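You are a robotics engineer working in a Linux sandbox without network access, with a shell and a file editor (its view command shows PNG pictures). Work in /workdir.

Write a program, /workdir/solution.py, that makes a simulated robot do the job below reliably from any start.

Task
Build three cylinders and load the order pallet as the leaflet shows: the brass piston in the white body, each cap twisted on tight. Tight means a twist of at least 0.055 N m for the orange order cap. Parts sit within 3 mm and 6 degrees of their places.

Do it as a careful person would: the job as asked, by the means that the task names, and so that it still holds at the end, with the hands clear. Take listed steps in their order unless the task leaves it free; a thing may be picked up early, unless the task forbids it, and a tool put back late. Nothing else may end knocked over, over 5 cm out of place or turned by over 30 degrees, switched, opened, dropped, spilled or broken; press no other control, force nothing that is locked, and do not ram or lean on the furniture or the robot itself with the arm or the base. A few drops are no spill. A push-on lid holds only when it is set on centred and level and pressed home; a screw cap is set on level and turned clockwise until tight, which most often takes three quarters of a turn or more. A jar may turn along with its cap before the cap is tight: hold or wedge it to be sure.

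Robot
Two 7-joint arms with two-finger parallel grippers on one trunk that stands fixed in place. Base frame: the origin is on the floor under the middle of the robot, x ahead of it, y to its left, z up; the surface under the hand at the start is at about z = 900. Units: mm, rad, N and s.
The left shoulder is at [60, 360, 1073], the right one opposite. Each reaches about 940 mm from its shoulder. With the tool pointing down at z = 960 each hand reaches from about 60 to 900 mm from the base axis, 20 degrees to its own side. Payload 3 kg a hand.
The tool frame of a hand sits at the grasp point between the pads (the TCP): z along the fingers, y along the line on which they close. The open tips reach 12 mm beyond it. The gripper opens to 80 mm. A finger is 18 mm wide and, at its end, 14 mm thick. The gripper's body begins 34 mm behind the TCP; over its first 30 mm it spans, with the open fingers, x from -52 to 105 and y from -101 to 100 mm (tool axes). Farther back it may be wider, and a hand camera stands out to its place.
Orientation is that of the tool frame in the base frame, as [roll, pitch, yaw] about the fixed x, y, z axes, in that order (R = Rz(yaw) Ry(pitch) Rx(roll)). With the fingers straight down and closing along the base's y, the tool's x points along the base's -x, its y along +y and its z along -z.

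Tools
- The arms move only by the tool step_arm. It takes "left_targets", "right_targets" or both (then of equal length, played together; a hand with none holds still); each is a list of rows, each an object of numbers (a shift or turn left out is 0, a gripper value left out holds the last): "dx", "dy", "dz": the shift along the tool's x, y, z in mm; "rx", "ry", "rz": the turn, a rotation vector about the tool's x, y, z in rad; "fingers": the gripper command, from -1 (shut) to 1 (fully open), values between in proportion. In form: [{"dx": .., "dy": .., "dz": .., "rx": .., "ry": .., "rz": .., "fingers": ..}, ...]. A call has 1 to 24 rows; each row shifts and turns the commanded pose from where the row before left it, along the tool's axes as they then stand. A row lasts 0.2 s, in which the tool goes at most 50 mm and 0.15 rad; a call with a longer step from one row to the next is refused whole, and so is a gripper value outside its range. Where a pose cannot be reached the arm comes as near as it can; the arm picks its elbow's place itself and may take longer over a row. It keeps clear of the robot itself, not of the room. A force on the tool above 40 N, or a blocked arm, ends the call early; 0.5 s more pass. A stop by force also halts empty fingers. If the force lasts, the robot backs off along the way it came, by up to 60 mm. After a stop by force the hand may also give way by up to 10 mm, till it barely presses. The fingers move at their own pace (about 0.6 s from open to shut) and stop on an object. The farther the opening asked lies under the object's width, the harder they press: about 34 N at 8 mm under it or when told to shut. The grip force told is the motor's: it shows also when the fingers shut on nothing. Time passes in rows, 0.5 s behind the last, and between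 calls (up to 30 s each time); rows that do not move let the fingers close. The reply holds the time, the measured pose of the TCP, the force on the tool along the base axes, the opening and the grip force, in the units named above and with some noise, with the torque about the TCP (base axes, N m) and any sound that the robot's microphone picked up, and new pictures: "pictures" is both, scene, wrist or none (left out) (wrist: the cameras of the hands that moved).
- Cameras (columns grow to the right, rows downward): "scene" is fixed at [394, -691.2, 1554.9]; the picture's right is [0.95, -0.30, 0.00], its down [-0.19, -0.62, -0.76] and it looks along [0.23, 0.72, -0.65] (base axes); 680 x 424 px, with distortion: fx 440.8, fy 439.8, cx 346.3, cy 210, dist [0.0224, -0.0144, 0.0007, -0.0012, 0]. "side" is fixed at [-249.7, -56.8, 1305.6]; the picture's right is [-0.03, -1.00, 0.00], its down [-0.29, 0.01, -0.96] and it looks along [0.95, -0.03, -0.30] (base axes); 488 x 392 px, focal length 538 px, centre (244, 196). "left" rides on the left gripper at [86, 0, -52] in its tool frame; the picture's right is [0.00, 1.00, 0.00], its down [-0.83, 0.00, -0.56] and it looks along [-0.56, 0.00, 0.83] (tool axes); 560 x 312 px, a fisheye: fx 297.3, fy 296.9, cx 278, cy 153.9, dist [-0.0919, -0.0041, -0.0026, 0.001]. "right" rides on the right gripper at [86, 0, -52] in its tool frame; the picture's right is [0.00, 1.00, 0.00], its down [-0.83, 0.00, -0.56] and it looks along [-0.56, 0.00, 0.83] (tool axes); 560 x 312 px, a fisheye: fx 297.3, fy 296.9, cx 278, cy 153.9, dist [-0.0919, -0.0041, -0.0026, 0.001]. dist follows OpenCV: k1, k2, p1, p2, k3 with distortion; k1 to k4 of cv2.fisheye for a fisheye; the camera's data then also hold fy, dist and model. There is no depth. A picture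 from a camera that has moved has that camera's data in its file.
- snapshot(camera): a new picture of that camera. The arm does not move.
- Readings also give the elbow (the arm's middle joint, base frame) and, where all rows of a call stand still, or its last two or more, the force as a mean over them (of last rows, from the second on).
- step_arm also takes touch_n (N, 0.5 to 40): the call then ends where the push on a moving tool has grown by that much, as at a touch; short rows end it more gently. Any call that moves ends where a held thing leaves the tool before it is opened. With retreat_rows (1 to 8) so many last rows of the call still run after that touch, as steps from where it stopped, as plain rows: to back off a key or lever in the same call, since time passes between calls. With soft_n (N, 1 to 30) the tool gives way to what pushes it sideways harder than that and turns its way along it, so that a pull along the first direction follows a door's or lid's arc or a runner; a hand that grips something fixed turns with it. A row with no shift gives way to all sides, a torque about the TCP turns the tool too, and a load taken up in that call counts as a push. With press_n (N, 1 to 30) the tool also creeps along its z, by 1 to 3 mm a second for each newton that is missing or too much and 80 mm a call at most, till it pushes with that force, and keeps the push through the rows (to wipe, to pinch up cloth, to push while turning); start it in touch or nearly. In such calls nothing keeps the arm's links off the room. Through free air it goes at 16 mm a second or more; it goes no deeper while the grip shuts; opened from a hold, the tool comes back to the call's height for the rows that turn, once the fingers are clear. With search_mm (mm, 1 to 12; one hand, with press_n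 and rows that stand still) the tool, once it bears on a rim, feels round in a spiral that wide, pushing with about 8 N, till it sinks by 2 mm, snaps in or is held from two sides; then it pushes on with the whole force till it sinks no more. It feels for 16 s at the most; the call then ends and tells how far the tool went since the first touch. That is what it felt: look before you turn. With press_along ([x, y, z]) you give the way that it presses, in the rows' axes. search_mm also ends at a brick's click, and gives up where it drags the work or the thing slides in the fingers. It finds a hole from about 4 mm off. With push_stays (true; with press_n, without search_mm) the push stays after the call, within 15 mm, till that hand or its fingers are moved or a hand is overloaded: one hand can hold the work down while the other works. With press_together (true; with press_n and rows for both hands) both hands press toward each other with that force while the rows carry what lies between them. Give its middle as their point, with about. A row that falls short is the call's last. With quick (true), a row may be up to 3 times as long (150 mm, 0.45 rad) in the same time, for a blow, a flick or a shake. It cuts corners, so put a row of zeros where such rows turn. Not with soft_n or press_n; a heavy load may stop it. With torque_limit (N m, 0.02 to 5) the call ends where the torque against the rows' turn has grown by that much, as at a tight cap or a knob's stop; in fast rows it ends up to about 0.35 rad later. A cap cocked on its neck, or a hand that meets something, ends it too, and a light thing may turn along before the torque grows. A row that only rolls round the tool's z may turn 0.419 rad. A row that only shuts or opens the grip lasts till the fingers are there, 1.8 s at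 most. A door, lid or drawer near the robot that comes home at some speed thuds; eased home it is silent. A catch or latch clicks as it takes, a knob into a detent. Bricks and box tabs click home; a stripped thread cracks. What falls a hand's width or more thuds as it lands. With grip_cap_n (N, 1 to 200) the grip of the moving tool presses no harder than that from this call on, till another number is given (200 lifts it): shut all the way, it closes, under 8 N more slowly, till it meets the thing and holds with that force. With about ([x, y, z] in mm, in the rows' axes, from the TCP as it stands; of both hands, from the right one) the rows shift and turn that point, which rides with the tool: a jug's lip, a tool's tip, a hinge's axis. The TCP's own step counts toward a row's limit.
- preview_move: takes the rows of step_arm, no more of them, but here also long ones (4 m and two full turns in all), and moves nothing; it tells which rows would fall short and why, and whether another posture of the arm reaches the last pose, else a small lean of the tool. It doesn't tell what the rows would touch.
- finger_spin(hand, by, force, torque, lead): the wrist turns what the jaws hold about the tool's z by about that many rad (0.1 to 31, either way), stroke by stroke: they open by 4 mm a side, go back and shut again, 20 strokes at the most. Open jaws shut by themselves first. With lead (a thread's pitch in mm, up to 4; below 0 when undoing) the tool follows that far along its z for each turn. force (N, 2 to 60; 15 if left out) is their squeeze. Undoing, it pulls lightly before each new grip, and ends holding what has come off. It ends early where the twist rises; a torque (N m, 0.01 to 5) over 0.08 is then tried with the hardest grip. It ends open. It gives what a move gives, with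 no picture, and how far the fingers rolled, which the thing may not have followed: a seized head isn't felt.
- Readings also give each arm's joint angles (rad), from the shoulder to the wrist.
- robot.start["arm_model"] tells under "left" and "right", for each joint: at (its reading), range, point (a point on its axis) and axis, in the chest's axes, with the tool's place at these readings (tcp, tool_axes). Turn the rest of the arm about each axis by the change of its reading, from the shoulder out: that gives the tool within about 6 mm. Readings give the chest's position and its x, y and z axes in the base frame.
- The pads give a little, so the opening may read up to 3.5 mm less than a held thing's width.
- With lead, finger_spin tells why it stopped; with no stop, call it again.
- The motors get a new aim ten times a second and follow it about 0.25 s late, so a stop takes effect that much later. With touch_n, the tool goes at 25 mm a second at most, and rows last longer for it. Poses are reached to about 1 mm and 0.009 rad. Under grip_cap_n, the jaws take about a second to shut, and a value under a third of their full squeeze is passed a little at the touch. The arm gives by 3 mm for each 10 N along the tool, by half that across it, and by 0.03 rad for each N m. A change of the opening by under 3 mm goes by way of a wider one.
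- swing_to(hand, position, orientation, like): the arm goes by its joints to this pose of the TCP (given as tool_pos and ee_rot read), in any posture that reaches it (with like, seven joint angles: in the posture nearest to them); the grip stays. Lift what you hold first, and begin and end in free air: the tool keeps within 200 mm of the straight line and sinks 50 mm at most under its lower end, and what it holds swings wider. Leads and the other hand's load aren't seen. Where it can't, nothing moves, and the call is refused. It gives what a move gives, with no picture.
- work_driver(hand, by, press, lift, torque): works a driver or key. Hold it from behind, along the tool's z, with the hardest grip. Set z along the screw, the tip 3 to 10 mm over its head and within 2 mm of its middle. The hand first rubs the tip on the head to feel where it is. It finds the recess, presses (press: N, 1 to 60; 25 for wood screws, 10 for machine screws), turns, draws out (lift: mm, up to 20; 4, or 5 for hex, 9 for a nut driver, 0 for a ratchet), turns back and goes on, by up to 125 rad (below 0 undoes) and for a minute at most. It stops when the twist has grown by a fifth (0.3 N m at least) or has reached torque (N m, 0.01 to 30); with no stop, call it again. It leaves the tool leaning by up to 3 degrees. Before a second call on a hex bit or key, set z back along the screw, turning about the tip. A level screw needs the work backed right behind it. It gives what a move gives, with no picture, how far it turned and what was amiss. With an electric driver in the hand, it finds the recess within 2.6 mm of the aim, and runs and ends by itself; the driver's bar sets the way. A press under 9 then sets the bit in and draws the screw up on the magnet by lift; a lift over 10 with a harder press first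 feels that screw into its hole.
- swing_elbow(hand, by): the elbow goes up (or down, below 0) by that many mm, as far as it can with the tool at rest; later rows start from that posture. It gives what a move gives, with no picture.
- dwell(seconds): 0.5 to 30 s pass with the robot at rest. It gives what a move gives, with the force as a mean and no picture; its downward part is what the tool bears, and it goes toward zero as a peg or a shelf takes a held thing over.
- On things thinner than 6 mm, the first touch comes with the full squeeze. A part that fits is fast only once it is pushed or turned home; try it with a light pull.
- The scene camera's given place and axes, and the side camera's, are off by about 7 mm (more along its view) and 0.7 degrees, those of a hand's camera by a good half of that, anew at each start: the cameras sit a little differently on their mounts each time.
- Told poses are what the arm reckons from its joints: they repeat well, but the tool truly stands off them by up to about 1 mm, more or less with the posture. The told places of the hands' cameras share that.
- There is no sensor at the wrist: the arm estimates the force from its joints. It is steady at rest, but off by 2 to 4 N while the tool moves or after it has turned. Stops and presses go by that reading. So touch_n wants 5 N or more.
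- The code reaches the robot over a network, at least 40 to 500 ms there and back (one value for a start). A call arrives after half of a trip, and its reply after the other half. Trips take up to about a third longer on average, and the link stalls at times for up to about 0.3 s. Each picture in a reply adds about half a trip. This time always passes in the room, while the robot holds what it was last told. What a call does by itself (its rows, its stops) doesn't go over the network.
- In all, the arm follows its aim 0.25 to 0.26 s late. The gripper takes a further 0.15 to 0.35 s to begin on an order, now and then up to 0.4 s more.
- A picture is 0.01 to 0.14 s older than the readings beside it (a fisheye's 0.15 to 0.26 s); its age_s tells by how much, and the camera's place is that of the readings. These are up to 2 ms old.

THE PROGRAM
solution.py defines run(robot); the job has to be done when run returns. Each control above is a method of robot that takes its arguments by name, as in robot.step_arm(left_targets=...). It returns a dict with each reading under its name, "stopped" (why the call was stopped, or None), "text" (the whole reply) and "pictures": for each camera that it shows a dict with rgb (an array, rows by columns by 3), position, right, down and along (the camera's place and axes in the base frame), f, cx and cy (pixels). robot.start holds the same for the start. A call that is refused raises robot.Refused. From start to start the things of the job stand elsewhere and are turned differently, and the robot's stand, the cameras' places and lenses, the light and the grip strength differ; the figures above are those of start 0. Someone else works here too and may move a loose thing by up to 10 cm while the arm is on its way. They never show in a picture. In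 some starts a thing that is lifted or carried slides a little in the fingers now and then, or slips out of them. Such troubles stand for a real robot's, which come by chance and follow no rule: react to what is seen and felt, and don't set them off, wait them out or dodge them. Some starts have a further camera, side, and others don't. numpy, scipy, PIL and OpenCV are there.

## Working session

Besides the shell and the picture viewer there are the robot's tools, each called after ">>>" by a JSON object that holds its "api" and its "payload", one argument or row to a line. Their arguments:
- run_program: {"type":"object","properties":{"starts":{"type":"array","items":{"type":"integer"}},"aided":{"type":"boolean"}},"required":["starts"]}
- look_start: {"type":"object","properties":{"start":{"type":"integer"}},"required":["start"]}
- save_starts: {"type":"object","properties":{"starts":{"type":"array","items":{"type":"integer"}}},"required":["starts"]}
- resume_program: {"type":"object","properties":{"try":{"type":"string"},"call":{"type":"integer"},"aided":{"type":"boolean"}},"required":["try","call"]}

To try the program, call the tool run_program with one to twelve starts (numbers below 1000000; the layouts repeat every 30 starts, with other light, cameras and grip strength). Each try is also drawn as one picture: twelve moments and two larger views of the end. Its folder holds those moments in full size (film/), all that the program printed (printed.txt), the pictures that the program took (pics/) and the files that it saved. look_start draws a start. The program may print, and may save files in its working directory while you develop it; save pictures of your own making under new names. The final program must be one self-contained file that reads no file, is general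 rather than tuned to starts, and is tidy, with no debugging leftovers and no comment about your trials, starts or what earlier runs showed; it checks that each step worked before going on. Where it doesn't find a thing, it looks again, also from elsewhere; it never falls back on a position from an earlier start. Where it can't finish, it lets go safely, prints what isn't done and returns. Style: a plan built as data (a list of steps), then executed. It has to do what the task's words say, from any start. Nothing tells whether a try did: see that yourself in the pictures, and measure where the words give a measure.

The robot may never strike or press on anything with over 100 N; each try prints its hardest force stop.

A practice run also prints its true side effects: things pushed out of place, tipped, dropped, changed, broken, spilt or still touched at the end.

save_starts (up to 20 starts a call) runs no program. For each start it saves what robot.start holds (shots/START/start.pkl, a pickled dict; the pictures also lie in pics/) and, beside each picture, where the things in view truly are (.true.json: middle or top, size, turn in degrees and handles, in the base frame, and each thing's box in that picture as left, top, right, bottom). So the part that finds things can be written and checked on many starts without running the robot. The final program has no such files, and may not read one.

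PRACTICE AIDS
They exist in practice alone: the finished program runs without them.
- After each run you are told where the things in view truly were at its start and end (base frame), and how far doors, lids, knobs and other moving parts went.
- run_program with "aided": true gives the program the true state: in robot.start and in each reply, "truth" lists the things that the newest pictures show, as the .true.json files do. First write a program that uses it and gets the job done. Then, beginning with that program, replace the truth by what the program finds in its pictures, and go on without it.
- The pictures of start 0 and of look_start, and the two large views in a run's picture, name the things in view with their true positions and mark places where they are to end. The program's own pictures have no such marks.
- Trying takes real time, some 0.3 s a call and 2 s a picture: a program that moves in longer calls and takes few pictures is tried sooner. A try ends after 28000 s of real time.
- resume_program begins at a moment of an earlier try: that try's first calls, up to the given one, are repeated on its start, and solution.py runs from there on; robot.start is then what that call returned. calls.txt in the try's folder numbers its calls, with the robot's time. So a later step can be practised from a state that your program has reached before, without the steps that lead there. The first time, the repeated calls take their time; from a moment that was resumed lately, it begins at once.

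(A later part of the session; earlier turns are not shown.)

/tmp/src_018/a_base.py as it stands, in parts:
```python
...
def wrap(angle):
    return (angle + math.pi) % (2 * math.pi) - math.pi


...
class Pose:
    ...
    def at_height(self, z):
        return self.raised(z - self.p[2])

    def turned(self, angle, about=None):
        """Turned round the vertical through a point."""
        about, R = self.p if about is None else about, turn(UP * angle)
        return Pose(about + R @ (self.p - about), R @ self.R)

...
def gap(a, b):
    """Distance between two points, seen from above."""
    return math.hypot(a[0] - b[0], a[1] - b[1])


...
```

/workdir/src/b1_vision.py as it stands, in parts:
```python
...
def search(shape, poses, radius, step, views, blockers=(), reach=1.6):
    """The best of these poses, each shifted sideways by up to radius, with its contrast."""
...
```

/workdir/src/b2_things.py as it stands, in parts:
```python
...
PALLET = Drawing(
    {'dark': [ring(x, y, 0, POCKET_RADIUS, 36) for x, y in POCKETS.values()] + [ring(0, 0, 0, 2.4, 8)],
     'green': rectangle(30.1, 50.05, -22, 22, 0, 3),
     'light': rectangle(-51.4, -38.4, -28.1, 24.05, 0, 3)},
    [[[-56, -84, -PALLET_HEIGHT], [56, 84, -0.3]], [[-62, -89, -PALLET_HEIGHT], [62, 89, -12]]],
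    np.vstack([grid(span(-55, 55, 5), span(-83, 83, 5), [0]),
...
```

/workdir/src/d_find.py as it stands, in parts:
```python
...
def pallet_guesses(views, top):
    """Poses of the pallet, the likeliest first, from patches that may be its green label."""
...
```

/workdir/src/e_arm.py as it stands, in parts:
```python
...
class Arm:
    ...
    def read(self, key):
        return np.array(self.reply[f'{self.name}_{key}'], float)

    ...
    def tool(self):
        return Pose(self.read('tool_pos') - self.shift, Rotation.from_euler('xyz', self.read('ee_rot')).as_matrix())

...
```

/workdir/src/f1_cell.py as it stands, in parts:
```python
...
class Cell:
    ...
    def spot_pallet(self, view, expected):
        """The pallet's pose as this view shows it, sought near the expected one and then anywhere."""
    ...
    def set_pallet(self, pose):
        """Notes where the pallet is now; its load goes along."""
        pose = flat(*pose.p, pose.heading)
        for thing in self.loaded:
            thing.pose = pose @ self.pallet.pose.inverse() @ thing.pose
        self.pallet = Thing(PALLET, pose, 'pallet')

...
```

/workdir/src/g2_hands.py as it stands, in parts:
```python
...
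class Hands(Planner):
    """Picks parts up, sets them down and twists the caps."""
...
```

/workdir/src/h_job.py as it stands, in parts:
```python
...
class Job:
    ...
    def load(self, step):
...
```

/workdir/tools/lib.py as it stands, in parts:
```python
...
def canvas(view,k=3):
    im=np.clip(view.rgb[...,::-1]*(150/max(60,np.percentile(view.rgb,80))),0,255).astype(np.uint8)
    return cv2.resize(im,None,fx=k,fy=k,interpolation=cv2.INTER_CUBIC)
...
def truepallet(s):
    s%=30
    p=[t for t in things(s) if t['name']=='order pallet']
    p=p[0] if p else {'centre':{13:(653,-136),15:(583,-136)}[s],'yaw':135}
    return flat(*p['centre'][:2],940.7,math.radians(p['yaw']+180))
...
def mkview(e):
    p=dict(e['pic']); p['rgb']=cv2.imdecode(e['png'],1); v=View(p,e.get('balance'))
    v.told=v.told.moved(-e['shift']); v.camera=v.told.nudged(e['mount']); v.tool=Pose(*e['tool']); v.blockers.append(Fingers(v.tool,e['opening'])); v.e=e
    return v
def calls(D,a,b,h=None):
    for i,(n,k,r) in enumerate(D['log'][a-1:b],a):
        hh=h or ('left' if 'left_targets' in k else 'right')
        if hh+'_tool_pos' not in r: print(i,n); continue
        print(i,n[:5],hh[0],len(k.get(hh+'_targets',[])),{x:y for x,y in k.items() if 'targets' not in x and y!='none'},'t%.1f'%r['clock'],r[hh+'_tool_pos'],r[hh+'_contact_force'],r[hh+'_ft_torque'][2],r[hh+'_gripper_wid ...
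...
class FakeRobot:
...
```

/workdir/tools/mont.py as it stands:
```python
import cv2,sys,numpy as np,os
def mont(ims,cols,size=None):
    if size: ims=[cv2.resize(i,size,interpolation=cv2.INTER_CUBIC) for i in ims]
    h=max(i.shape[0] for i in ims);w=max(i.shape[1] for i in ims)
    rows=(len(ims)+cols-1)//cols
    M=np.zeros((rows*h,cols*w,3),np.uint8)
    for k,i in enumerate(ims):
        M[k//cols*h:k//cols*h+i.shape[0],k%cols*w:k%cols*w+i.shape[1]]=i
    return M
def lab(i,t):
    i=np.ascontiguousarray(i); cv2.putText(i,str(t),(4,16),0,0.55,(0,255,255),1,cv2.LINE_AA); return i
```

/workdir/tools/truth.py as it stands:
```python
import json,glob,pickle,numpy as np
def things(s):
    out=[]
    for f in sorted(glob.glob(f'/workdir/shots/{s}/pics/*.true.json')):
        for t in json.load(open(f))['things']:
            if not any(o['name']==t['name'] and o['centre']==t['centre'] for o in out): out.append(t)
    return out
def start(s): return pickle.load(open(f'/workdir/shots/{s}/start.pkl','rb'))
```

```bash
cd /workdir && cat src/h_job.py src/z_dev.py exp/full.py tools/lib.py tools/log.sh tools/hov.py tools/ed.py tools/build.sh
```

```text
# ---------------------------------------------------------------- the job

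@dataclass(frozen=True)
class Step:
    action: str
    part: str
    pocket: str = ''

    def __str__(self):
        return f'{self.action} the {self.part}' + (f' ({self.pocket} pocket)' if self.pocket else '')


CYLINDERS = {'blue': 'red piston', 'white': 'brass piston', 'green': 'red piston'}
PLAN = [
    Step('find', 'pallet'),
    Step('calibrate', 'cameras'),
    Step('survey', 'table'),
    *(Step('load', f'{colour} body', colour) for colour in CYLINDERS),
    *(Step('load', piston, colour) for colour, piston in CYLINDERS.items()),
    *(Step('load', 'spring', colour) for colour in CYLINDERS),
    *(Step(action, 'cap', colour) for colour in CYLINDERS for action in ('load', 'tighten')),
    Step('load', 'data carrier', 'carrier'),
    *(Step('inspect', 'cap', colour) for colour in CYLINDERS),
]
NEEDED = Counter(step.part for step in PLAN if step.action == 'load')
ATTEMPTS = 12


class Job:
    """Carries out the plan.  Each action tells whether its step is done yet, or raises a Setback."""

    def __init__(self, robot):
        self.cell = Hands(robot)
        self.setback = None  # one that has not been recovered from yet
        self.trouble_spot = None  # where the hand was at the last setback

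    def find(self, step):
        self.cell.find_pallet()
        return True

    def calibrate(self, step):
        self.cell.set_up()
        return True

    def survey(self, step):
        self.cell.survey(NEEDED)
        return True

    def retrace(self, step):
        """Looks for a lost part; tells whether it turns out to be in its place already."""
        cell = self.cell
        if cell.confirm(step.part, step.pocket, least=SURE):
            return True
        cell.seek(NEEDED, step.part, cell.pallet.pose.p if self.trouble_spot is None else self.trouble_spot)
        if cell.missing(NEEDED)[step.part]:
            if cell.confirm(step.part, step.pocket, least=FAINT):
                return True
            cell.trust(step.part)
        return False

    def load(self, step):
        cell = self.cell
        if cell.missing(NEEDED)[step.part] and self.retrace(step):
            return True
        parts = [part for part in cell.loose if part.name == step.part]
        parts = [part for part in parts if part.middle[2] > cell.table + 30] or parts  # clear the pallet first
        direct = cheapest([NO_GRASP, *(cell.direct_grasp(part, step.pocket) for part in parts)])
        relay = cheapest([NO_GRASP, *(cell.relay_grasp(part) for part in parts if direct.cost > 7)])
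        if relay.cost + 3 < direct.cost:
            if cell.pick(relay):
                cell.put_down(step.pocket)
            return False
        if direct is NO_GRASP:
            cell.survey(NEEDED)
            raise Setback(f'no {step.part} is in sight and in reach')
        if not cell.pick(direct):
            return False
        if not cell.confirm(step.part, step.pocket, cell.place(step.pocket)):
            raise Setback(f'the {step.part} is not in its place')
        return True

    def tighten(self, step):
        cell = self.cell
        if cell.stacks[step.pocket][-1].name == step.part or self.load(step):
            cell.tighten(step.pocket)
        return cell.is_tight(step.pocket)

    def inspect(self, step):
        stack = self.cell.stacks[step.pocket]
        if stack[-1].name == step.part:
            stack.pop()
        return self.cell.confirm(step.part, step.pocket)

    def free_hand(self):
        """Sets down what the hand holds, or else just opens it, and lifts it clear."""
        cell, arm = self.cell, self.cell.active
        if cell.holds():
            cell.put_down()
        elif arm is not None:
            cell.held = None
            arm.grip(arm.opening + 10)
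            arm.go(arm.tool.at_height(max(arm.tool.p[2], cell.table + CARRY_HEIGHT)))

    def recover(self):
        """Gets the hand empty and clear, and finds again what has been moved."""
        cell, setback = self.cell, self.setback
        if isinstance(setback, Gone):
            cell.loose.remove(setback.part)
        self.setback = None
        self.free_hand()
        if cell.fixtures:
            cell.recheck_pallet()
        if isinstance(setback, Gone):
            cell.seek(NEEDED, setback.part.name, setback.part.pose.p)

    def persist(self, step):
        """Tries a step until it has worked; tells whether it did."""
        for _ in range(ATTEMPTS):
            try:
                if self.setback is not None:
                    self.recover()
                if getattr(self, step.action)(step):
                    return True
            except Exception as setback:
                print(f'setback, {step}: {setback}')
                self.setback, self.trouble_spot = setback, self.cell.active and self.cell.active.tool.p
        return False

    def withdraw(self):
        """Lets go of what is still held, as low as the hand gets, and takes both hands away."""
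        cell = self.cell
        try:
            self.free_hand()
        except Setback:
            arm = cell.active
            arm.feel_down(arm.tool.at_height(cell.table + FINGER_TIP))
            arm.grip(arm.opening + 10)
        for arm in cell.arms:
            cell.park(arm)

    def carry_out(self):
        """Goes through the plan; a step is left out if one that it builds on has failed."""
        undone = []
        for step in PLAN:
            if any(other.pocket in ('', step.pocket) for other in undone) or not self.persist(step):
                undone.append(step)
        print('not done: ' + '; '.join(map(str, undone)) if undone else 'done')
        self.withdraw()


def run(robot):
    Job(robot).carry_out()

# ---- development only
import pickle, time, sys
np.set_printoptions(precision=2, suppress=True, linewidth=170)
class Logged:
    def __init__(s, robot):
        s.r = robot; s.start = robot.start; s.Refused = robot.Refused; s.log = []; s.last = robot.start
        for h in ('left','right'):
            if h not in s.start['pictures']: s.start['pictures'][h]=robot.snapshot(camera=h)['pictures'][h]
    def __getattr__(s, name):
        def call(**k):
            r = getattr(s.r, name)(**k)
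            if 'clock' in r and 'left_tool_pos' in r: s.last = r
            e = {a: b for a, b in r.items() if a != 'pictures'}
            e['pictures'] = {c: {a: b for a, b in p.items() if a != 'rgb'} for c, p in (r.get('pictures') or {}).items()}
            s.log.append((name, k, e))
            if r.get('stopped') and 'changed by as much' not in r['stopped'] and 'torque grew' not in r['stopped']: print('   #%d stopped: %s' % (len(s.log), r['stopped'][:110]))
            return r
        return call
VIEWS = []
_view = Arm.view
def _logged_view(self, picture):
    v = _view(self, picture)
    f = sys._getframe(2); names = []
    while f and len(names) < 3: names.append(f.f_code.co_name); f = f.f_back
    v.index = len(VIEWS)
    VIEWS.append(dict(png=cv2.imencode('.png', picture['rgb'])[1], pic={a: b for a, b in picture.items() if a != 'rgb'}, arm=self.name, mount=self.mount.copy(), shift=self.shift.copy(),
                      tool=(self.tool.p, self.tool.R), opening=self.opening, tag=names, call=len(self.robot.log), balance=self.balance, truth=self.robot.last.get('truth')))
    return v
Arm.view = _logged_view
def dump(robot, **extra):
    pickle.dump(dict(log=robot.log, views=VIEWS, **extra), open('log.pkl', 'wb'))
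    print('\n' * 3000)
def _truth(robot):
    T=robot.last.get('truth') or []; return (T['things'] if isinstance(T,dict) else T)
def _near(robot,p,r=25):
    return ' | '.join('%s %s y%d t%d z%s'%(t['name'].split()[0],[int(v) for v in t['centre'][:2]],t['yaw'],t['tilt'],[int(v) for v in t['foot_top_z']]) for t in _truth(robot) if t['size'][0]<45 and gap(t['centre'],p)<r)
def trace(cls,name,after=None,before=None):
    f=getattr(cls,name)
    def g(s,*a,**k):
        R=s.robot
        if before: print('#%d t%.0f %s>'%(len(R.log),R.last['clock'],name),before(s,*a,**k))
        try: r=f(s,*a,**k)
        except Setback as e:
            print('#%d   %s raised %s'%(len(R.log),name,str(e)[:80])); raise
        if after: print('#%d   %s:'%(len(R.log),name),after(s,r,*a,**k))
        return r
    setattr(cls,name,g)
STATE=[]
def _snap(s,tag,v,**k):
    P=lambda t:(t.name,t.pose.p,t.pose.R)
    STATE.append(dict(tag=tag,v=v,pallet=P(s.pallet),stacks={a:[P(t) for t in b] for a,b in s.stacks.items()},loose=[P(t) for t in s.loose],held=s.held and P(s.held),easel=P(s.easel),fixtures=[(t.shape is PARTS_TRAY,t.shape is BODY_TRAY,t.pose.p,t.pose.R) for t in s.fixtures],table=s.table,**k)); return ''
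def _tl(s,t): return 'h%d p%.2f'%(math.degrees(wrap(t.heading-s.site.heading)),-t.R[2,0])
def _held(s): return 'held %s ax %s sh%.2f'%(s.held.pose.p,s.held.pose.axis[:2]*57.3,s.held.score) if s.held else 'gave up'
def _pl(s,L): return [(p.name,round(float(p.score),2),*map(int,s.site.local(p.middle)[:2]))+(('L%d'%math.degrees(p.pose.lean),) if p.fallen else ()) for p in L]
trace(Cell,'set_up',lambda s,r:[(a.name,a.mount[:3],np.degrees(a.mount[3:]),a.shift) for a in s.workers]+[s.pallet.pose.p])
trace(Scout,'survey',lambda s,r,n:str(_pl(s,s.loose))+' missing %s'%dict(s.missing(n))+_snap(s,'survey',len(VIEWS)))
trace(Scout,'seek',lambda s,r,*a:str(_pl(s,s.loose[-1:]))+_snap(s,'seek',len(VIEWS)))
trace(Scout,'verify',lambda s,r,p:'%s %s'%(r,_pl(s,[p])))
trace(Hands,'pick',lambda s,r,g:'w%.1f '%g.arm.opening+_held(s),lambda s,g:'%s %s at %s cost %.1f %s open %.0f'%(g.arm.name,g.part.name,s.site.local(g.part.pose.p),g.cost,_tl(s,g.part.pose@g.grip),g.opening))
trace(Scout,'measure',lambda s,r,p,v,rad:'v%d %.2f %s lean %.0f  T %s'%(v[-1].index,r,p.pose.p,math.degrees(p.pose.lean),_near(s.robot,p.pose.p))+_snap(s,'measure',v[-1].index,part=(p.name,p.pose.p,p.pose.R)))
trace(Hands,'measure_held',lambda s,r,v,f:'v%d '%v.index+_held(s)+' w%.1f%s'%(s.active.opening,' FELT'*bool(f)))
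trace(Hands,'measure_mouth',lambda s,r,k,v,*b:'v%d pallet %s %.2f sh%.2f'%(v.index,s.pallet.pose.p[:2],math.degrees(s.pallet.pose.heading),s.pallet.score)+(' body %s sh%.2f'%(s.pallet.pose.local(s.stacks[k][0].pose.p)[:2]-POCKETS[k],s.stacks[k][0].score) if s.stacks[k] else '')+' '+_tl(s,v.tool)+_snap(s,'mouth',v.index,pocket=k))
trace(Hands,'place',lambda s,r,k:'v%d T %s'%(r.index,_near(s.robot,s.mouth(k))))
trace(Hands,'evidence',lambda s,r,p,k,v:'v%d %s %s %.2f'%(v.index,p.name,k,r)+_snap(s,'evidence',v.index,pocket=k,name=p.name))
trace(Hands,'put_down',lambda s,r,*a:'%s'%_pl(s,s.loose[-1:]))
trace(Hands,'grip_cap',lambda s,r,k:'%s pulls %d w%.1f %s z %.1f'%(r[0].name,r[1],r[0].opening,_tl(s,r[0].tool),r[0].tool.p[2]))
trace(Hands,'tighten',lambda s,r,k:'%s %s T %s'%(s.is_tight(k),np.array(s.twists[k]),_near(s.robot,s.mouth(k))))
trace(Arm,'feel_down',lambda s,r,g,*a,**k:'short %.1f err %s F %s'%(r,(s.tool.R.T@(s.tool([0,0,24])-g([0,0,24])))[:2],s.read('contact_force')))
trace(Arm,'twist',lambda s,r,a,p:'%.2f z %.1f w%.1f F %s'%(r,s.tool.p[2],s.opening,s.read('contact_force')))
_rows=Arm.rows
def rows(s,r,**k):
    x=_rows(s,r,**k)
    if 'search_mm' in k: print('#%d   SEARCH'%len(s.robot.log),[l[:70] for l in s.reply['text'].split('\n') if not l.startswith(('left','right','chest','clock'))])
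    if k.get('press_n')==1: print('#%d   eased z %.1f F %s'%(len(s.robot.log),s.tool.p[2],s.read('contact_force')))
    return x
Arm.rows=rows
_recover=Job.recover
def recover(s):
    import traceback
    if not isinstance(s.setback,Setback): print('BUG',''.join(traceback.format_exception(s.setback))[-900:])
    _recover(s)
Job.recover=recover
def run(robot):
    import traceback
    robot=Logged(robot); job=Job(robot)
    try: job.carry_out()
    except Exception: print('BUG',traceback.format_exc())
    print('END t',robot.last['clock'],len(robot.log))
    c=job.cell
    dump(robot,site=c.site and (c.site.p,c.site.R),state=STATE)
import sys,glob,os,time,pickle,json; sys.path.insert(0,'/workdir/tools')
from truth import things,start
from mont import mont,lab
exec(''.join(open(f).read() for f in sorted(glob.glob('/workdir/src/[a-y]*.py'))))
np.set_printoptions(precision=2,suppress=True,linewidth=170)
def loadpic(f):
    f=f[:-4] if f.endswith('.png') else f
    d=json.load(open(f+'.json')); d['rgb']=cv2.imread(f+'.png')[...,::-1].copy(); return d
def canvas(view,k=3):
    im=np.clip(view.rgb[...,::-1]*(150/max(60,np.percentile(view.rgb,80))),0,255).astype(np.uint8)
    return cv2.resize(im,None,fx=k,fy=k,interpolation=cv2.INTER_CUBIC)
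def draw(im,view,shape,pose,k=3,col=(255,0,255),blockers=()):
    for tone,P,T in visible_edges(shape,pose,view,blockers)[0]:
        for q in view.project(pose(P)): cv2.circle(im,tuple(int(round(v)) for v in (q+.5)*k-.5),1,col,-1)
def crop(im,view,p,r,k=3):
    q=((view.project(np.asarray(p))+.5)*k).astype(int); return cv2.getRectSubPix(im,(2*r,2*r),tuple(map(float,q)))[::-1,::-1].copy()
def truepallet(s):
    s%=30
    p=[t for t in things(s) if t['name']=='order pallet']
    p=p[0] if p else {'centre':{13:(653,-136),15:(583,-136)}[s],'yaw':135}
    return flat(*p['centre'][:2],940.7,math.radians(p['yaw']+180))
def loadrun(pat):
    r=sorted(glob.glob(f'/workdir/runs/{pat}*'))[-1]; D=pickle.load(open(r+'/log.pkl','rb')); D['dir']=r; return D
def mkview(e):
    p=dict(e['pic']); p['rgb']=cv2.imdecode(e['png'],1); v=View(p,e.get('balance'))
    v.told=v.told.moved(-e['shift']); v.camera=v.told.nudged(e['mount']); v.tool=Pose(*e['tool']); v.blockers.append(Fingers(v.tool,e['opening'])); v.e=e
    return v
def calls(D,a,b,h=None):
    for i,(n,k,r) in enumerate(D['log'][a-1:b],a):
        hh=h or ('left' if 'left_targets' in k else 'right')
        if hh+'_tool_pos' not in r: print(i,n); continue
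        print(i,n[:5],hh[0],len(k.get(hh+'_targets',[])),{x:y for x,y in k.items() if 'targets' not in x and y!='none'},'t%.1f'%r['clock'],r[hh+'_tool_pos'],r[hh+'_contact_force'],r[hh+'_ft_torque'][2],r[hh+'_gripper_width'],r[hh+'_grip_force'],(r['stopped'] or '')[:18])
NAMES={'blue':'blue body','white':'white body','green':'green body','data':'data carrier','brass':'brass piston','red':'red piston','black':'spring','orange':'cap'}
def tl(x): return (x['things'] if isinstance(x,dict) else x) or []
def mkcell(D):
    c=Cell.__new__(Cell); c.site=Pose(*D['site']); c.table=c.site.p[2]; c.pallet=Thing(PALLET,c.site.raised(PALLET_HEIGHT)); c.easel=Thing(EASEL,c.site@flat(130,35,0)); c.trays=[];c.fixtures=[];c.loose=[];c.loaded=[]; return c
class FakeRobot:
    def __init__(s,n): s.start=start(n%30)
def simcell(s):
    """A Hands with the true layout of start s."""
    c=Hands(FakeRobot(s)); c.workers=c.arms; P=truepallet(s).at_height(941); c.set_pallet(P); c.site=P.at_height(900)
    T=things(s%30); g=lambda n:([t for t in T if t['name']==n]+[None])[0]
    def frame(n,u,v):
        t=g(n); 
        if not t: return c.site@flat(u,v,0)
        h=math.radians(t['yaw']+90); h=P.heading+wrap(2*(h-P.heading))/2
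        return flat(*t['centre'][:2],900,h)
    c.easel=Thing(EASEL,frame('order leaflet',236,40)@flat(-96.5,0,0))
    c.trays=[Thing(PARTS_TRAY,frame('order parts tray',10,-206)),Thing(BODY_TRAY,frame('order body tray',10,168))]
    c.fixtures=c.trays+[Thing(KEY_SET,frame('hex key set',117,54))]
    for t in T:
        if t['size'][0]<45:
            n=NAMES[t['name'].split()[0]]; sh=KINDS[n].shape
            pose=flat(*t['centre'][:2],t['foot_top_z'][0])
            if t['tilt']>45: pose=resting(sh,pose.p,spokes(12)[1])
            c.loose.append(Thing(sh,pose,n))
    if gap(c.arms[1].reach.shoulder,P.p)>800: c.workers=c.arms[:1]
    return c
def statecell(D,st):
    c=Hands.__new__(Hands); T=lambda t:Thing(KINDS[t[0]].shape,Pose(t[1],t[2]),t[0])
    c.site=Pose(*D['site']); c.table=st['table']; c.pallet=Thing(PALLET,Pose(*st['pallet'][1:])); c.easel=Thing(EASEL,Pose(*st['easel'][1:]))
    c.fixtures=[Thing(PARTS_TRAY if a else BODY_TRAY if b else KEY_SET,Pose(p,R)) for a,b,p,R in st['fixtures']]; c.trays=[t for t in c.fixtures if t.shape is not KEY_SET]
    c.doubtful=[]; c.loose=[T(t) for t in st['loose']]; c.stacks={k:[T(t) for t in v] for k,v in st['stacks'].items()}; c.held=st['held'] and T(st['held']); return c
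def stateat(D,v,tag=None):
    L=[s for s in D['state'] if s['v']<=v and (tag is None or s['tag']==tag)]; return L[-1]
#!/bin/bash
# log.sh RUN [from to]  -> printed lines with call numbers in range
grep -v '^$' /workdir/runs/$1/printed.txt | awk -v a=${2:-0} -v b=${3:-99999} '{ if (match($0,/#[0-9]+/)) n=substr($0,RSTART+1,RLENGTH-1)+0; if (n>=a && n<=b) print }' | cut -c1-${W:-170}
# hov.py RUN v1 v2 ... : overlay of the state on logged views
exec(open('/workdir/tools/lib.py').read())
ims=[]; k=int(os.environ.get('K',4)); R=int(os.environ.get('R',250))
for a in sys.argv[1:]:
    if 'start' in a: D=loadrun(a); continue
    i=int(a); v=mkview(D['views'][i]); st=stateat(D,i); c=statecell(D,st); im=canvas(v,k); B=[]; at=v.tool([0,0,25])
    if st['v']==i and st['tag']=='measure':
        n,p,Rm=st['part']; draw(im,v,KINDS[n].shape,Pose(p,Rm),k,(0,255,255)); at=p
    elif c.held and st['v']==i:
        H=Thing(c.held.shape,v.tool@c.held.pose); B=[H]; draw(im,v,H.shape,H.pose,k,(0,255,255))
    draw(im,v,PALLET,c.pallet.pose,k,(0,255,0),B+c.loaded)
    if st.get('pocket') and c.stacks[st['pocket']]: b=c.stacks[st['pocket']][0]; draw(im,v,b.shape,b.pose,k,(255,0,255),B+[c.pallet])
    for t in c.fixtures: draw(im,v,t.shape,t.pose,k,(255,255,0),B+[c.pallet])
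    ims.append(lab(crop(im,v,at,R,k),i) if R else lab(im,i))
cv2.imwrite('/tmp/a.png',mont(ims,int(os.environ.get('N',3))))
def sub(f,a,b,n=1):
    f='/workdir/src/'+f
    s=open(f).read(); assert s.count(a)>=1,(f,a); open(f,'w').write(s.replace(a,b) if n==0 else s.replace(a,b,n))
def between(f,a,b,new):
    f='/workdir/src/'+f
    s=open(f).read(); i=s.index(a); j=s.index(b,i) if b else len(s); open(f,'w').write(s[:i]+new+s[j:])
#!/bin/bash
# build.sh [experiment]  -> solution.py
cd /workdir; if [ -z "$1" ]; then cat src/[a-y]*.py > solution.py; else cat src/[a-z]*.py exp/$1.py > solution.py; fi; python3 -c "import solution" && wc -l solution.py
```

```bash
cd /workdir && tools/log.sh 022_start26 | head -40; ls runs/022_start26; python3 - <<'E'
exec(open('/workdir/tools/lib.py').read())
D=pickle.load(open('/workdir/runs/022_start26/log.pkl','rb'))
print(len(D['views']), D['site'])
for i,e in enumerate(D['views'][:40]): print(i,e['arm'],e['tag'],e['call'],e['tool'][0], np.degrees(Pose(*e['tool']).heading))
print(truepallet(26).p, np.degrees(truepallet(26).heading))
E
```

```text
#3   set_up raised the pallet has moved
setback, calibrate the cameras: the pallet has moved
#10   set_up raised the pallet has moved
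setback, calibrate the cameras: the pallet has moved
#14   set_up raised the pallet has moved
setback, calibrate the cameras: the pallet has moved
#23   set_up raised the pallet has moved
setback, calibrate the cameras: the pallet has moved
#26   set_up raised the pallet has moved
setback, calibrate the cameras: the pallet has moved
#31   set_up raised no camera could be calibrated
setback, calibrate the cameras: no camera could be calibrated
#35   set_up raised no camera could be calibrated
setback, calibrate the cameras: no camera could be calibrated
#39   set_up raised no camera could be calibrated
setback, calibrate the cameras: no camera could be calibrated
#43   set_up raised no camera could be calibrated
setback, calibrate the cameras: no camera could be calibrated
#47   set_up raised no camera could be calibrated
setback, calibrate the cameras: no camera could be calibrated
#51   set_up raised no camera could be calibrated
setback, calibrate the cameras: no camera could be calibrated
#55   set_up raised no camera could be calibrated
setback, calibrate the cameras: no camera could be calibrated
not done: calibrate the cameras; survey the table; load the blue body (blue pocket); load the white body (white pocket); load the green body (green pocket); load the red 
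END t 125.5 58
calls.txt
film
film.png
log.pkl
pics
printed.txt
solution.py
31 (array([681.85,  50.4 , 900.  ]), array([[ 0.71,  0.71,  0.  ],
       [-0.71,  0.71,  0.  ],
       [ 0.  ,  0.  ,  1.  ]]))
0 left ['find', 'persist', 'carry_out'] 0 [ 419.4  297.2 1164.7] -0.033956549408429314
1 right ['find', 'persist', 'carry_out'] 0 [ 551.4 -166.9 1239.2] -0.09125232892150531
2 left ['look_at', 'find_pallet', 'find'] 2 [ 648.6  106.4 1183.7] -45.85676314290791
3 left ['calibrate', 'set_up', 'g'] 3 [ 693.5   53.2 1034. ] -164.98788823417806
4 left ['calibrate', 'set_up', 'g'] 6 [ 710.7   48.1 1034. ] -165.50462404331947
5 left ['calibrate', 'set_up', 'g'] 7 [ 716.7  107.1 1112.3] -104.94191130446777
6 left ['calibrate', 'set_up', 'g'] 8 [ 709.6   82.5 1026.7] -105.12448345888303
7 left ['calibrate', 'set_up', 'g'] 9 [ 702.6   31.7 1042.4] -75.19912205612042
8 left ['calibrate', 'set_up', 'g'] 10 [ 671.6   71.9 1026.7] -45.075336461143145
9 right ['calibrate', 'set_up', 'g'] 14 [ 748.  -374.4 1026.4] 37.96788775249851
10 left ['calibrate', 'set_up', 'g'] 18 [ 701.2   58.2 1033.6] -165.21796264243235
11 left ['calibrate', 'set_up', 'g'] 19 [ 700.6   92.4 1026.1] -105.37427706779786
12 left ['calibrate', 'set_up', 'g'] 20 [ 706.9  116.8 1113.1] -105.28675977506994
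13 left ['calibrate', 'set_up', 'g'] 21 [ 693.7   41.3 1043.6] -75.30040914782637
14 left ['calibrate', 'set_up', 'g'] 22 [ 662.7   82.3 1026.3] -45.44954482655138
15 left ['calibrate', 'set_up', 'g'] 23 [ 627.7   37.8 1112.8] 14.587358302538936
16 left ['calibrate', 'set_up', 'g'] 26 [ 689.9   42.2 1034.4] -165.38939371947353
17 right ['calibrate', 'set_up', 'g'] 30 [ 761.7 -341.4 1112.4] 87.69608751515169
18 right ['calibrate', 'set_up', 'g'] 31 [ 794.9 -333.5 1112.2] 117.89119250312828
19 right ['calibrate', 'set_up', 'g'] 34 [ 762.8 -340.  1113. ] 87.69654588285604
20 right ['calibrate', 'set_up', 'g'] 35 [ 795.3 -332.7 1112.7] 117.60489611025335
21 right ['calibrate', 'set_up', 'g'] 38 [ 763.4 -340.3 1113.3] 87.69622544761678
22 right ['calibrate', 'set_up', 'g'] 39 [ 795.3 -332.7 1112.9] 117.77696595348309
23 right ['calibrate', 'set_up', 'g'] 42 [ 762.1 -339.6 1113.3] 87.9258648271672
24 right ['calibrate', 'set_up', 'g'] 43 [ 795.4 -332.4 1113.1] 117.77683012722429
25 right ['calibrate', 'set_up', 'g'] 46 [ 763.1 -340.4 1112.8] 87.81109076345054
26 right ['calibrate', 'set_up', 'g'] 47 [ 795.4 -332.8 1112.7] 117.83407922830568
27 right ['calibrate', 'set_up', 'g'] 50 [ 762.4 -339.2 1112.8] 87.81047323005616
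28 right ['calibrate', 'set_up', 'g'] 51 [ 794.9 -332.5 1112.6] 118.12060480430277
29 right ['calibrate', 'set_up', 'g'] 54 [ 762.7 -339.6 1113.3] 88.09729590420837
30 right ['calibrate', 'set_up', 'g'] 55 [ 795.2 -332.4 1112.4] 117.77673677036093
[689.   41.  940.7] -45.000000000000014
```

```bash
cd /workdir && python3 - <<'E'
exec(open('/workdir/tools/lib.py').read())
D=pickle.load(open('/workdir/runs/022_start26/log.pkl','rb'))
ims=[]
for i in [2,3,4,5,6,7,8,9,15]:
    v=mkview(D['views'][i]); im=canvas(v,1)
    ims.append(lab(im,i))
cv2.imwrite('/tmp/a.png',mont(ims,3))
E
```

```text
(no output)
```

View /tmp/a.png

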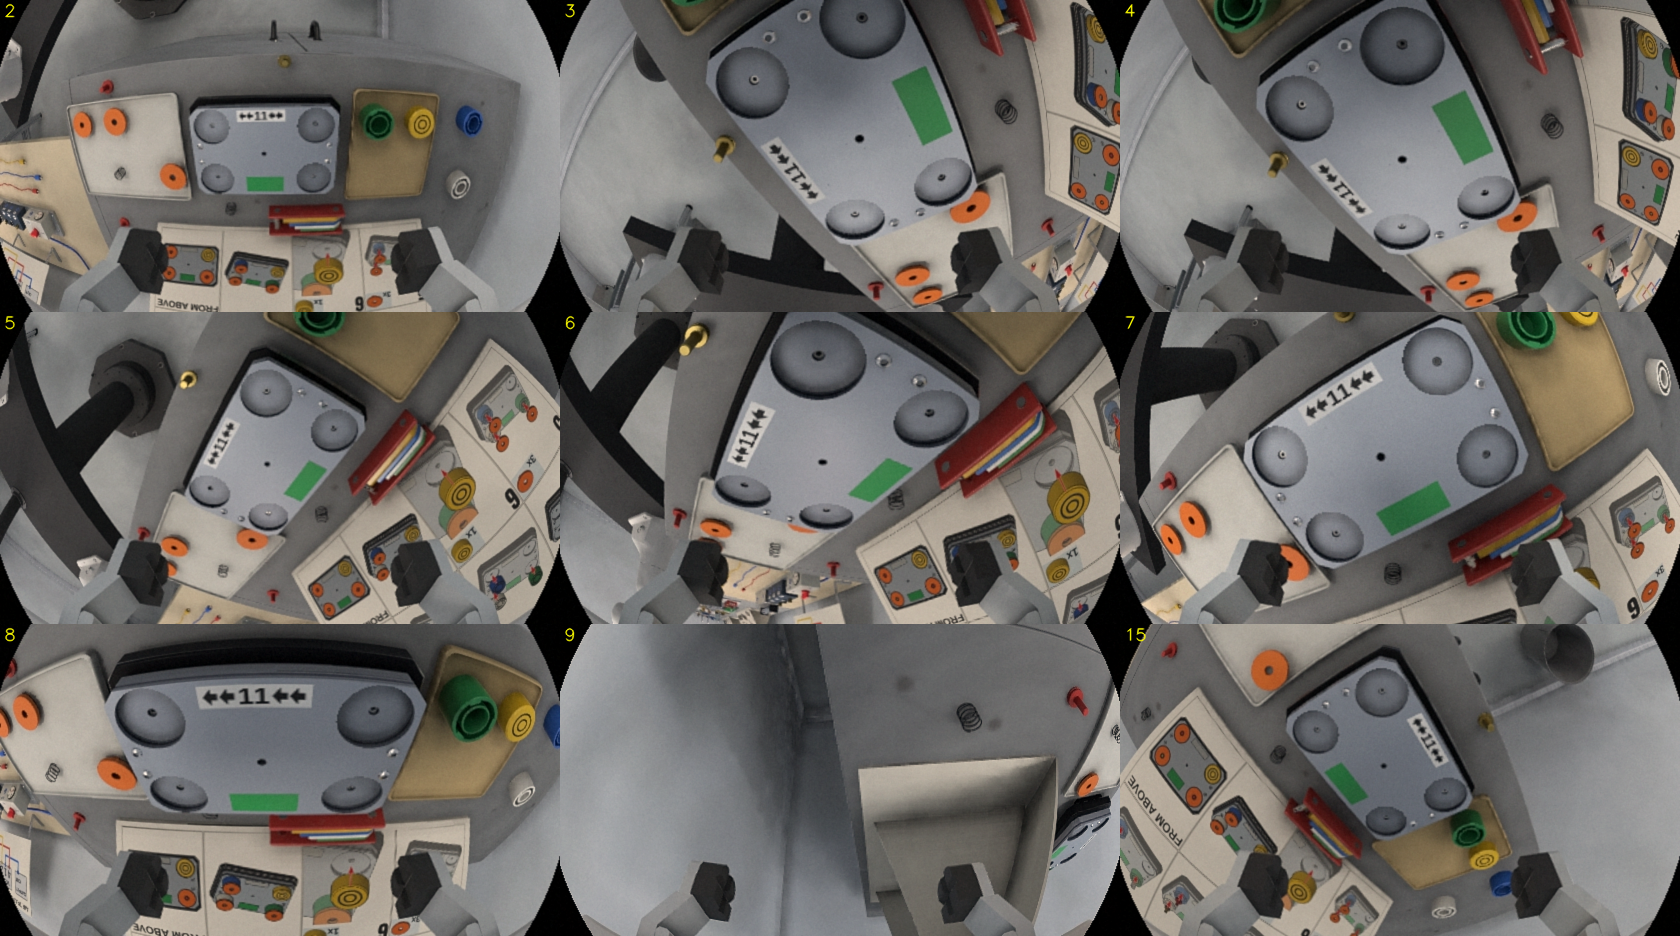

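```bash
cd /workdir && python3 - <<'E'
exec(open('/workdir/tools/lib.py').read())
D=pickle.load(open('/workdir/runs/022_start26/log.pkl','rb'))
c=Hands(FakeRobot(26)); c.set_pallet(Pose(*D['site']).at_height(941))
for i in range(3,19):
    v=mkview(D['views'][i]); exp=c.pallet.pose
    score, pose = search(PALLET, [exp.turned(a) for a in (-0.05, 0, 0.05)], 14, 2, [v], [], 3)
    g=pallet_guesses([v],941)
    p=c.spot_pallet(v,exp)
    print(i,D['views'][i]['arm'],'exp',exp.p,'search %.2f'%score,pose.p,'guess',[(round(s,2),q.p) for s,q in g[:2]],'->',p and (p.p,round(np.degrees(p.heading),1)))
    if p and (gap(p.p,exp.p)>18 or abs(wrap(p.heading-exp.heading))>.1): c.set_pallet(p.at_height(941)); print('   moved')
calls(D,1,16)
E
```

```text
3 left exp [681.85  50.4  941.  ] search 0.53 [695.85  42.4  941.  ] guess [(np.float64(0.49), array([ 760.16, -279.37,  941.  ])), (np.float64(0.29), array([746.  , -20.64, 941.  ]))] -> (array([699.3 ,  44.59, 944.33]), np.float64(-45.1))
   moved
4 left exp [699.3   44.59 941.  ] search 0.71 [699.3   44.59 941.  ] guess [(np.float64(0.5), array([ 758.59, -273.68,  941.  ])), (np.float64(0.25), array([746.  , -20.64, 941.  ]))] -> (array([699.71,  44.11, 944.06]), np.float64(-45.3))
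5 left exp [699.3   44.59 941.  ] search 0.71 [693.3   50.59 941.  ] guess [(np.float64(0.35), array([741.2 , -11.92, 941.  ])), (np.float64(0.29), array([ 761.37, -269.16,  941.  ]))] -> (array([692.95,  53.57, 944.01]), np.float64(-45.2))
6 left exp [699.3   44.59 941.  ] search 0.90 [693.3   54.59 941.  ] guess [(np.float64(0.77), array([692.23,  53.79, 941.  ])), (np.float64(0.53), array([ 247.49, -408.64,  941.  ]))] -> (array([692.93,  54.33, 941.03]), np.float64(-45.2))
7 left exp [699.3   44.59 941.  ] search 0.64 [687.3   50.59 941.  ] guess [(np.float64(0.28), array([735.53, -19.95, 941.  ])), (np.float64(0.28), array([741.02, 197.09, 941.  ]))] -> (array([687.3 ,  51.47, 946.45]), np.float64(-45.2))
8 left exp [699.3   44.59 941.  ] search 0.29 [685.3   50.59 941.  ] guess [(np.float64(0.56), array([ 776.02, -354.09,  941.  ])), (np.float64(0.31), array([741.16,   1.63, 941.  ]))] -> (array([ 779.28, -350.8 ,  941.56]), np.float64(68.0))
   moved
9 right exp [ 779.28 -350.8   941.  ] search 0.02 [ 779.28 -336.8   941.  ] guess [(np.float64(0.64), array([690.23,  60.79, 941.  ]))] -> (array([690.31,  54.22, 942.28]), np.float64(-45.3))
   moved
10 left exp [690.31  54.22 941.  ] search 0.76 [698.31  44.22 941.  ] guess [(np.float64(0.5), array([ 765.95, -277.53,  941.  ])), (np.float64(0.29), array([747.2 , -17.92, 941.  ]))] -> (array([699.67,  44.98, 943.69]), np.float64(-45.1))
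11 left exp [690.31  54.22 941.  ] search 0.88 [692.31  52.22 941.  ] guess [(np.float64(0.77), array([692.23,  52.79, 941.  ])), (np.float64(0.49), array([ 247.27, -405.23,  941.  ]))] -> (array([692.51,  53.8 , 941.45]), np.float64(-45.4))
12 left exp [690.31  54.22 941.  ] search 0.74 [692.31  50.22 941.  ] guess [(np.float64(0.36), array([741.  , -14.64, 941.  ])), (np.float64(0.34), array([ 769.95, -256.53,  941.  ]))] -> (array([692.01,  52.82, 944.8 ]), np.float64(-45.3))
13 left exp [690.31  54.22 941.  ] search 0.37 [686.31  46.22 941.  ] guess [(np.float64(0.3), array([735.78, -20.32, 941.  ])), (np.float64(0.22), array([743.32, 198.59, 941.  ]))] -> None
14 left exp [690.31  54.22 941.  ] search 0.89 [682.31  50.22 941.  ] guess [(np.float64(0.39), array([ 786.32, -361.81,  941.  ])), (np.float64(0.32), array([741.16,   1.63, 941.  ]))] -> (array([680.97,  50.96, 941.49]), np.float64(-45.3))
15 left exp [690.31  54.22 941.  ] search 0.85 [680.31  40.22 941.  ] guess [(np.float64(0.33), array([729.78, -27.32, 941.  ])), (np.float64(0.29), array([764.77, 119.27, 941.  ]))] -> (array([678.14,  39.3 , 944.99]), np.float64(-45.4))
   moved
16 left exp [678.14  39.3  941.  ] search 0.18 [692.14  43.3  941.  ] guess [(np.float64(0.44), array([ 762.16, -275.37,  941.  ])), (np.float64(0.29), array([747.2 , -17.92, 941.  ]))] -> (array([ 764.85, -274.97,  942.86]), np.float64(147.9))
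   moved
17 right exp [ 764.85 -274.97  941.  ] search 0.16 [ 766.85 -282.97  941.  ] guess [] -> None
18 right exp [ 764.85 -274.97  941.  ] search 0.17 [ 776.85 -278.97  941.  ] guess [] -> None
1 step_ r 7 {} t3.8 [400.5, -399.6, 1223.5] [-0.4, 0.7, -1.3] -0.09 80.0 0.1 
2 step_ l 9 {'pictures': 'wrist'} t6.5 [648.6, 106.4, 1183.7] [-0.2, 0.6, -0.2] 0.17 80.0 0.1 
3 step_ l 17 {'pictures': 'wrist'} t11.0 [693.5, 53.2, 1034.0] [-0.5, 0.7, -2.6] 0.34 80.0 0.0 
4 step_ l 1 {} t12.2 [693.4, 53.1, 1034.4] [-0.4, 0.3, -2.5] 0.28 80.0 0.0 
5 step_ l 1 {} t13.2 [693.4, 53.1, 1034.3] [-0.4, 0.4, -2.5] 0.28 80.0 0.1 
6 step_ l 2 {'pictures': 'wrist'} t14.4 [710.7, 48.1, 1034.0] [-0.3, 0.6, -3.4] 0.35 80.0 0.1 
7 step_ l 9 {'pictures': 'wrist'} t17.3 [716.7, 107.1, 1112.3] [-0.3, 0.0, -1.4] 0.22 80.0 0.1 
8 step_ l 4 {'pictures': 'wrist'} t19.1 [709.6, 82.5, 1026.7] [0.2, 0.5, -2.4] 0.36 80.0 0.0 
9 step_ l 10 {'pictures': 'wrist'} t22.2 [702.6, 31.7, 1042.4] [-0.4, -0.4, -1.8] 0.18 80.0 0.0 
10 step_ l 10 {'pictures': 'wrist'} t25.4 [671.6, 71.9, 1026.7] [0.2, -0.2, -0.7] 0.27 80.0 0.0 
11 step_ l 1 {} t27.1 [671.6, 72.0, 1026.6] [0.0, -0.1, -0.7] 0.33 80.0 0.1 
12 step_ l 1 {} t28.1 [671.6, 72.0, 1026.6] [0.1, -0.1, -0.8] 0.34 80.0 0.0 
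13 step_ l 12 {} t31.3 [400.1, 399.9, 1221.7] [-0.3, 0.0, -0.2] -0.05 80.0 0.1 
14 step_ r 11 {'pictures': 'wrist'} t35.1 [748.0, -374.4, 1026.4] [-1.3, 0.5, -1.4] 0.03 80.0 0.0 
15 step_ r 1 {} t36.5 [748.0, -374.5, 1026.3] [-1.6, 0.4, -0.8] -0.01 80.0 0.1 
16 step_ r 1 {} t37.6 [748.0, -374.5, 1026.3] [-1.2, 0.2, -0.3] 0.01 80.0 0.2 
```

```bash
cd /workdir && tools/log.sh 022_start2 | head -12; python3 - <<'E'
exec(open('/workdir/tools/lib.py').read())
D=pickle.load(open('/workdir/runs/022_start2/log.pkl','rb'))
c=Hands(FakeRobot(2)); c.set_pallet(Pose(*D['site']).at_height(941))
print(truepallet(2).p)
for i in range(2,22):
    v=mkview(D['views'][i]); exp=c.pallet.pose
    if 'calibrate' not in v.e['tag'] and i>2: break
    score, pose = search(PALLET, [exp.turned(a) for a in (-0.05, 0, 0.05)], 14, 2, [v], [], 3)
    p=c.spot_pallet(v,exp)
    print(i,D['views'][i]['arm'],v.e['call'],v.tool.p,'search %.2f'%score,pose.p,'->',p and (p.p,round(np.degrees(p.heading),1)))
E
```

```text
#14   set_up raised no camera could be calibrated
setback, calibrate the cameras: no camera could be calibrated
#27   feel_down: short 9.8 err [-0.03  0.13] F [-1.5 -0.8  2.4]
#28   feel_down: short 9.9 err [ 0.22 -0.05] F [ 0.3  0.  -1. ]
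#29   set_up: [('left', array([ 2.35,  3.8 , -8.98]), array([0.36, 0.11, 0.78]), array([0., 0., 0.])), array([358.15, 466.39, 941.9 ])]
#35   survey: [('spring', 0.98, -94, -150), ('spring', 0.96, -93, -83), ('cap', 0.96, 180, -251), ('cap', 0.96, -9, -203), ('red piston', 0.96, 121, -234), ('cap', 0.96, 
#35 t89 pick> left blue body at [ 42.82 174.29   3.9 ] cost 0.3 h0 p-0.00 open 54
#36   measure: v27 0.87 [401.64 641.   904.8 ] lean 0  T blue [401, 640] y164 t0 z[904, 929]
#37   measure: v28 0.87 [401.32 641.22 904.8 ] lean 0  T blue [401, 640] y164 t0 z[904, 929]
#39   feel_down: short 0.2 err [0.17 0.37] F [-0.5  0.6  0. ]
#40   pick: w38.7 held [-0.16 -0.37 26.1 ] ax [-0.11  0.21] sh0.00
#41   measure_held: v29 held [ 0.69  1.75 26.1 ] ax [0.53 0.01] sh0.92 w38.7
[358.  466.  940.7]
2 left 2 [ 288.8  473.7 1183.9] search 0.71 [358.15 462.39 941.  ] -> (array([360.31, 462.64, 934.38]), np.float64(0.4))
3 left 3 [ 366.6  473.2 1033.6] search 0.33 [358.15 470.39 941.  ] -> None
4 left 4 [ 327.3  518.7 1112.4] search 0.61 [354.15 466.39 941.  ] -> (array([357.17, 462.12, 933.33]), np.float64(0.2))
5 left 5 [ 372.7  456.6 1042. ] search 0.29 [354.15 464.39 941.  ] -> None
6 left 6 [ 326.5  482.  1026.2] search 0.40 [354.15 464.39 941.  ] -> (array([361.  , 462.59, 934.41]), np.float64(0.3))
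7 left 7 [ 372.1  469.6 1043.4] search 0.36 [358.15 464.39 941.  ] -> None
8 left 8 [ 328.1  406.1 1112.8] search 0.74 [362.15 464.39 941.  ] -> (array([362.87, 467.36, 933.7 ]), np.float64(0.3))
9 left 9 [ 360.9  423.5 1026. ] search 0.33 [362.15 462.39 941.  ] -> None
10 left 10 [ 353.3  474.3 1043.3] search 0.35 [360.15 466.39 941.  ] -> None
11 right 13 [ 341.4  429.1 1027.2] search 0.64 [360.15 462.39 941.  ] -> (array([357.42, 459.2 , 945.69]), np.float64(0.0))
12 right 14 [ 361.1  424.  1027.2] search 0.59 [360.15 464.39 941.  ] -> (array([360.37, 459.21, 945.72]), np.float64(-0.1))
13 left 18 [ 365.8  472.5 1033.2] search 0.31 [358.15 470.39 941.  ] -> None
14 left 19 [ 327.4  518.9 1112. ] search 0.65 [356.15 464.39 941.  ] -> (array([357.16, 461.91, 933.73]), np.float64(0.2))
15 left 20 [ 371.4  455.7 1042.3] search 0.32 [354.15 464.39 941.  ] -> None
16 left 21 [ 326.3  482.  1026.1] search 0.47 [356.15 464.39 941.  ] -> (array([360.7 , 461.98, 935.12]), np.float64(0.3))
17 left 22 [ 371.7  469.5 1042.5] search 0.37 [358.15 464.39 941.  ] -> None
18 left 23 [ 327.8  406.7 1112.8] search 0.73 [360.15 464.39 941.  ] -> (array([362.46, 468.24, 932.68]), np.float64(0.3))
19 left 24 [ 361.1  424.  1026.5] search 0.40 [360.15 464.39 941.  ] -> (array([360.88, 471.99, 933.9 ]), np.float64(0.1))
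20 left 25 [ 353.4  474.3 1043. ] search 0.31 [360.15 466.39 941.  ] -> None
```

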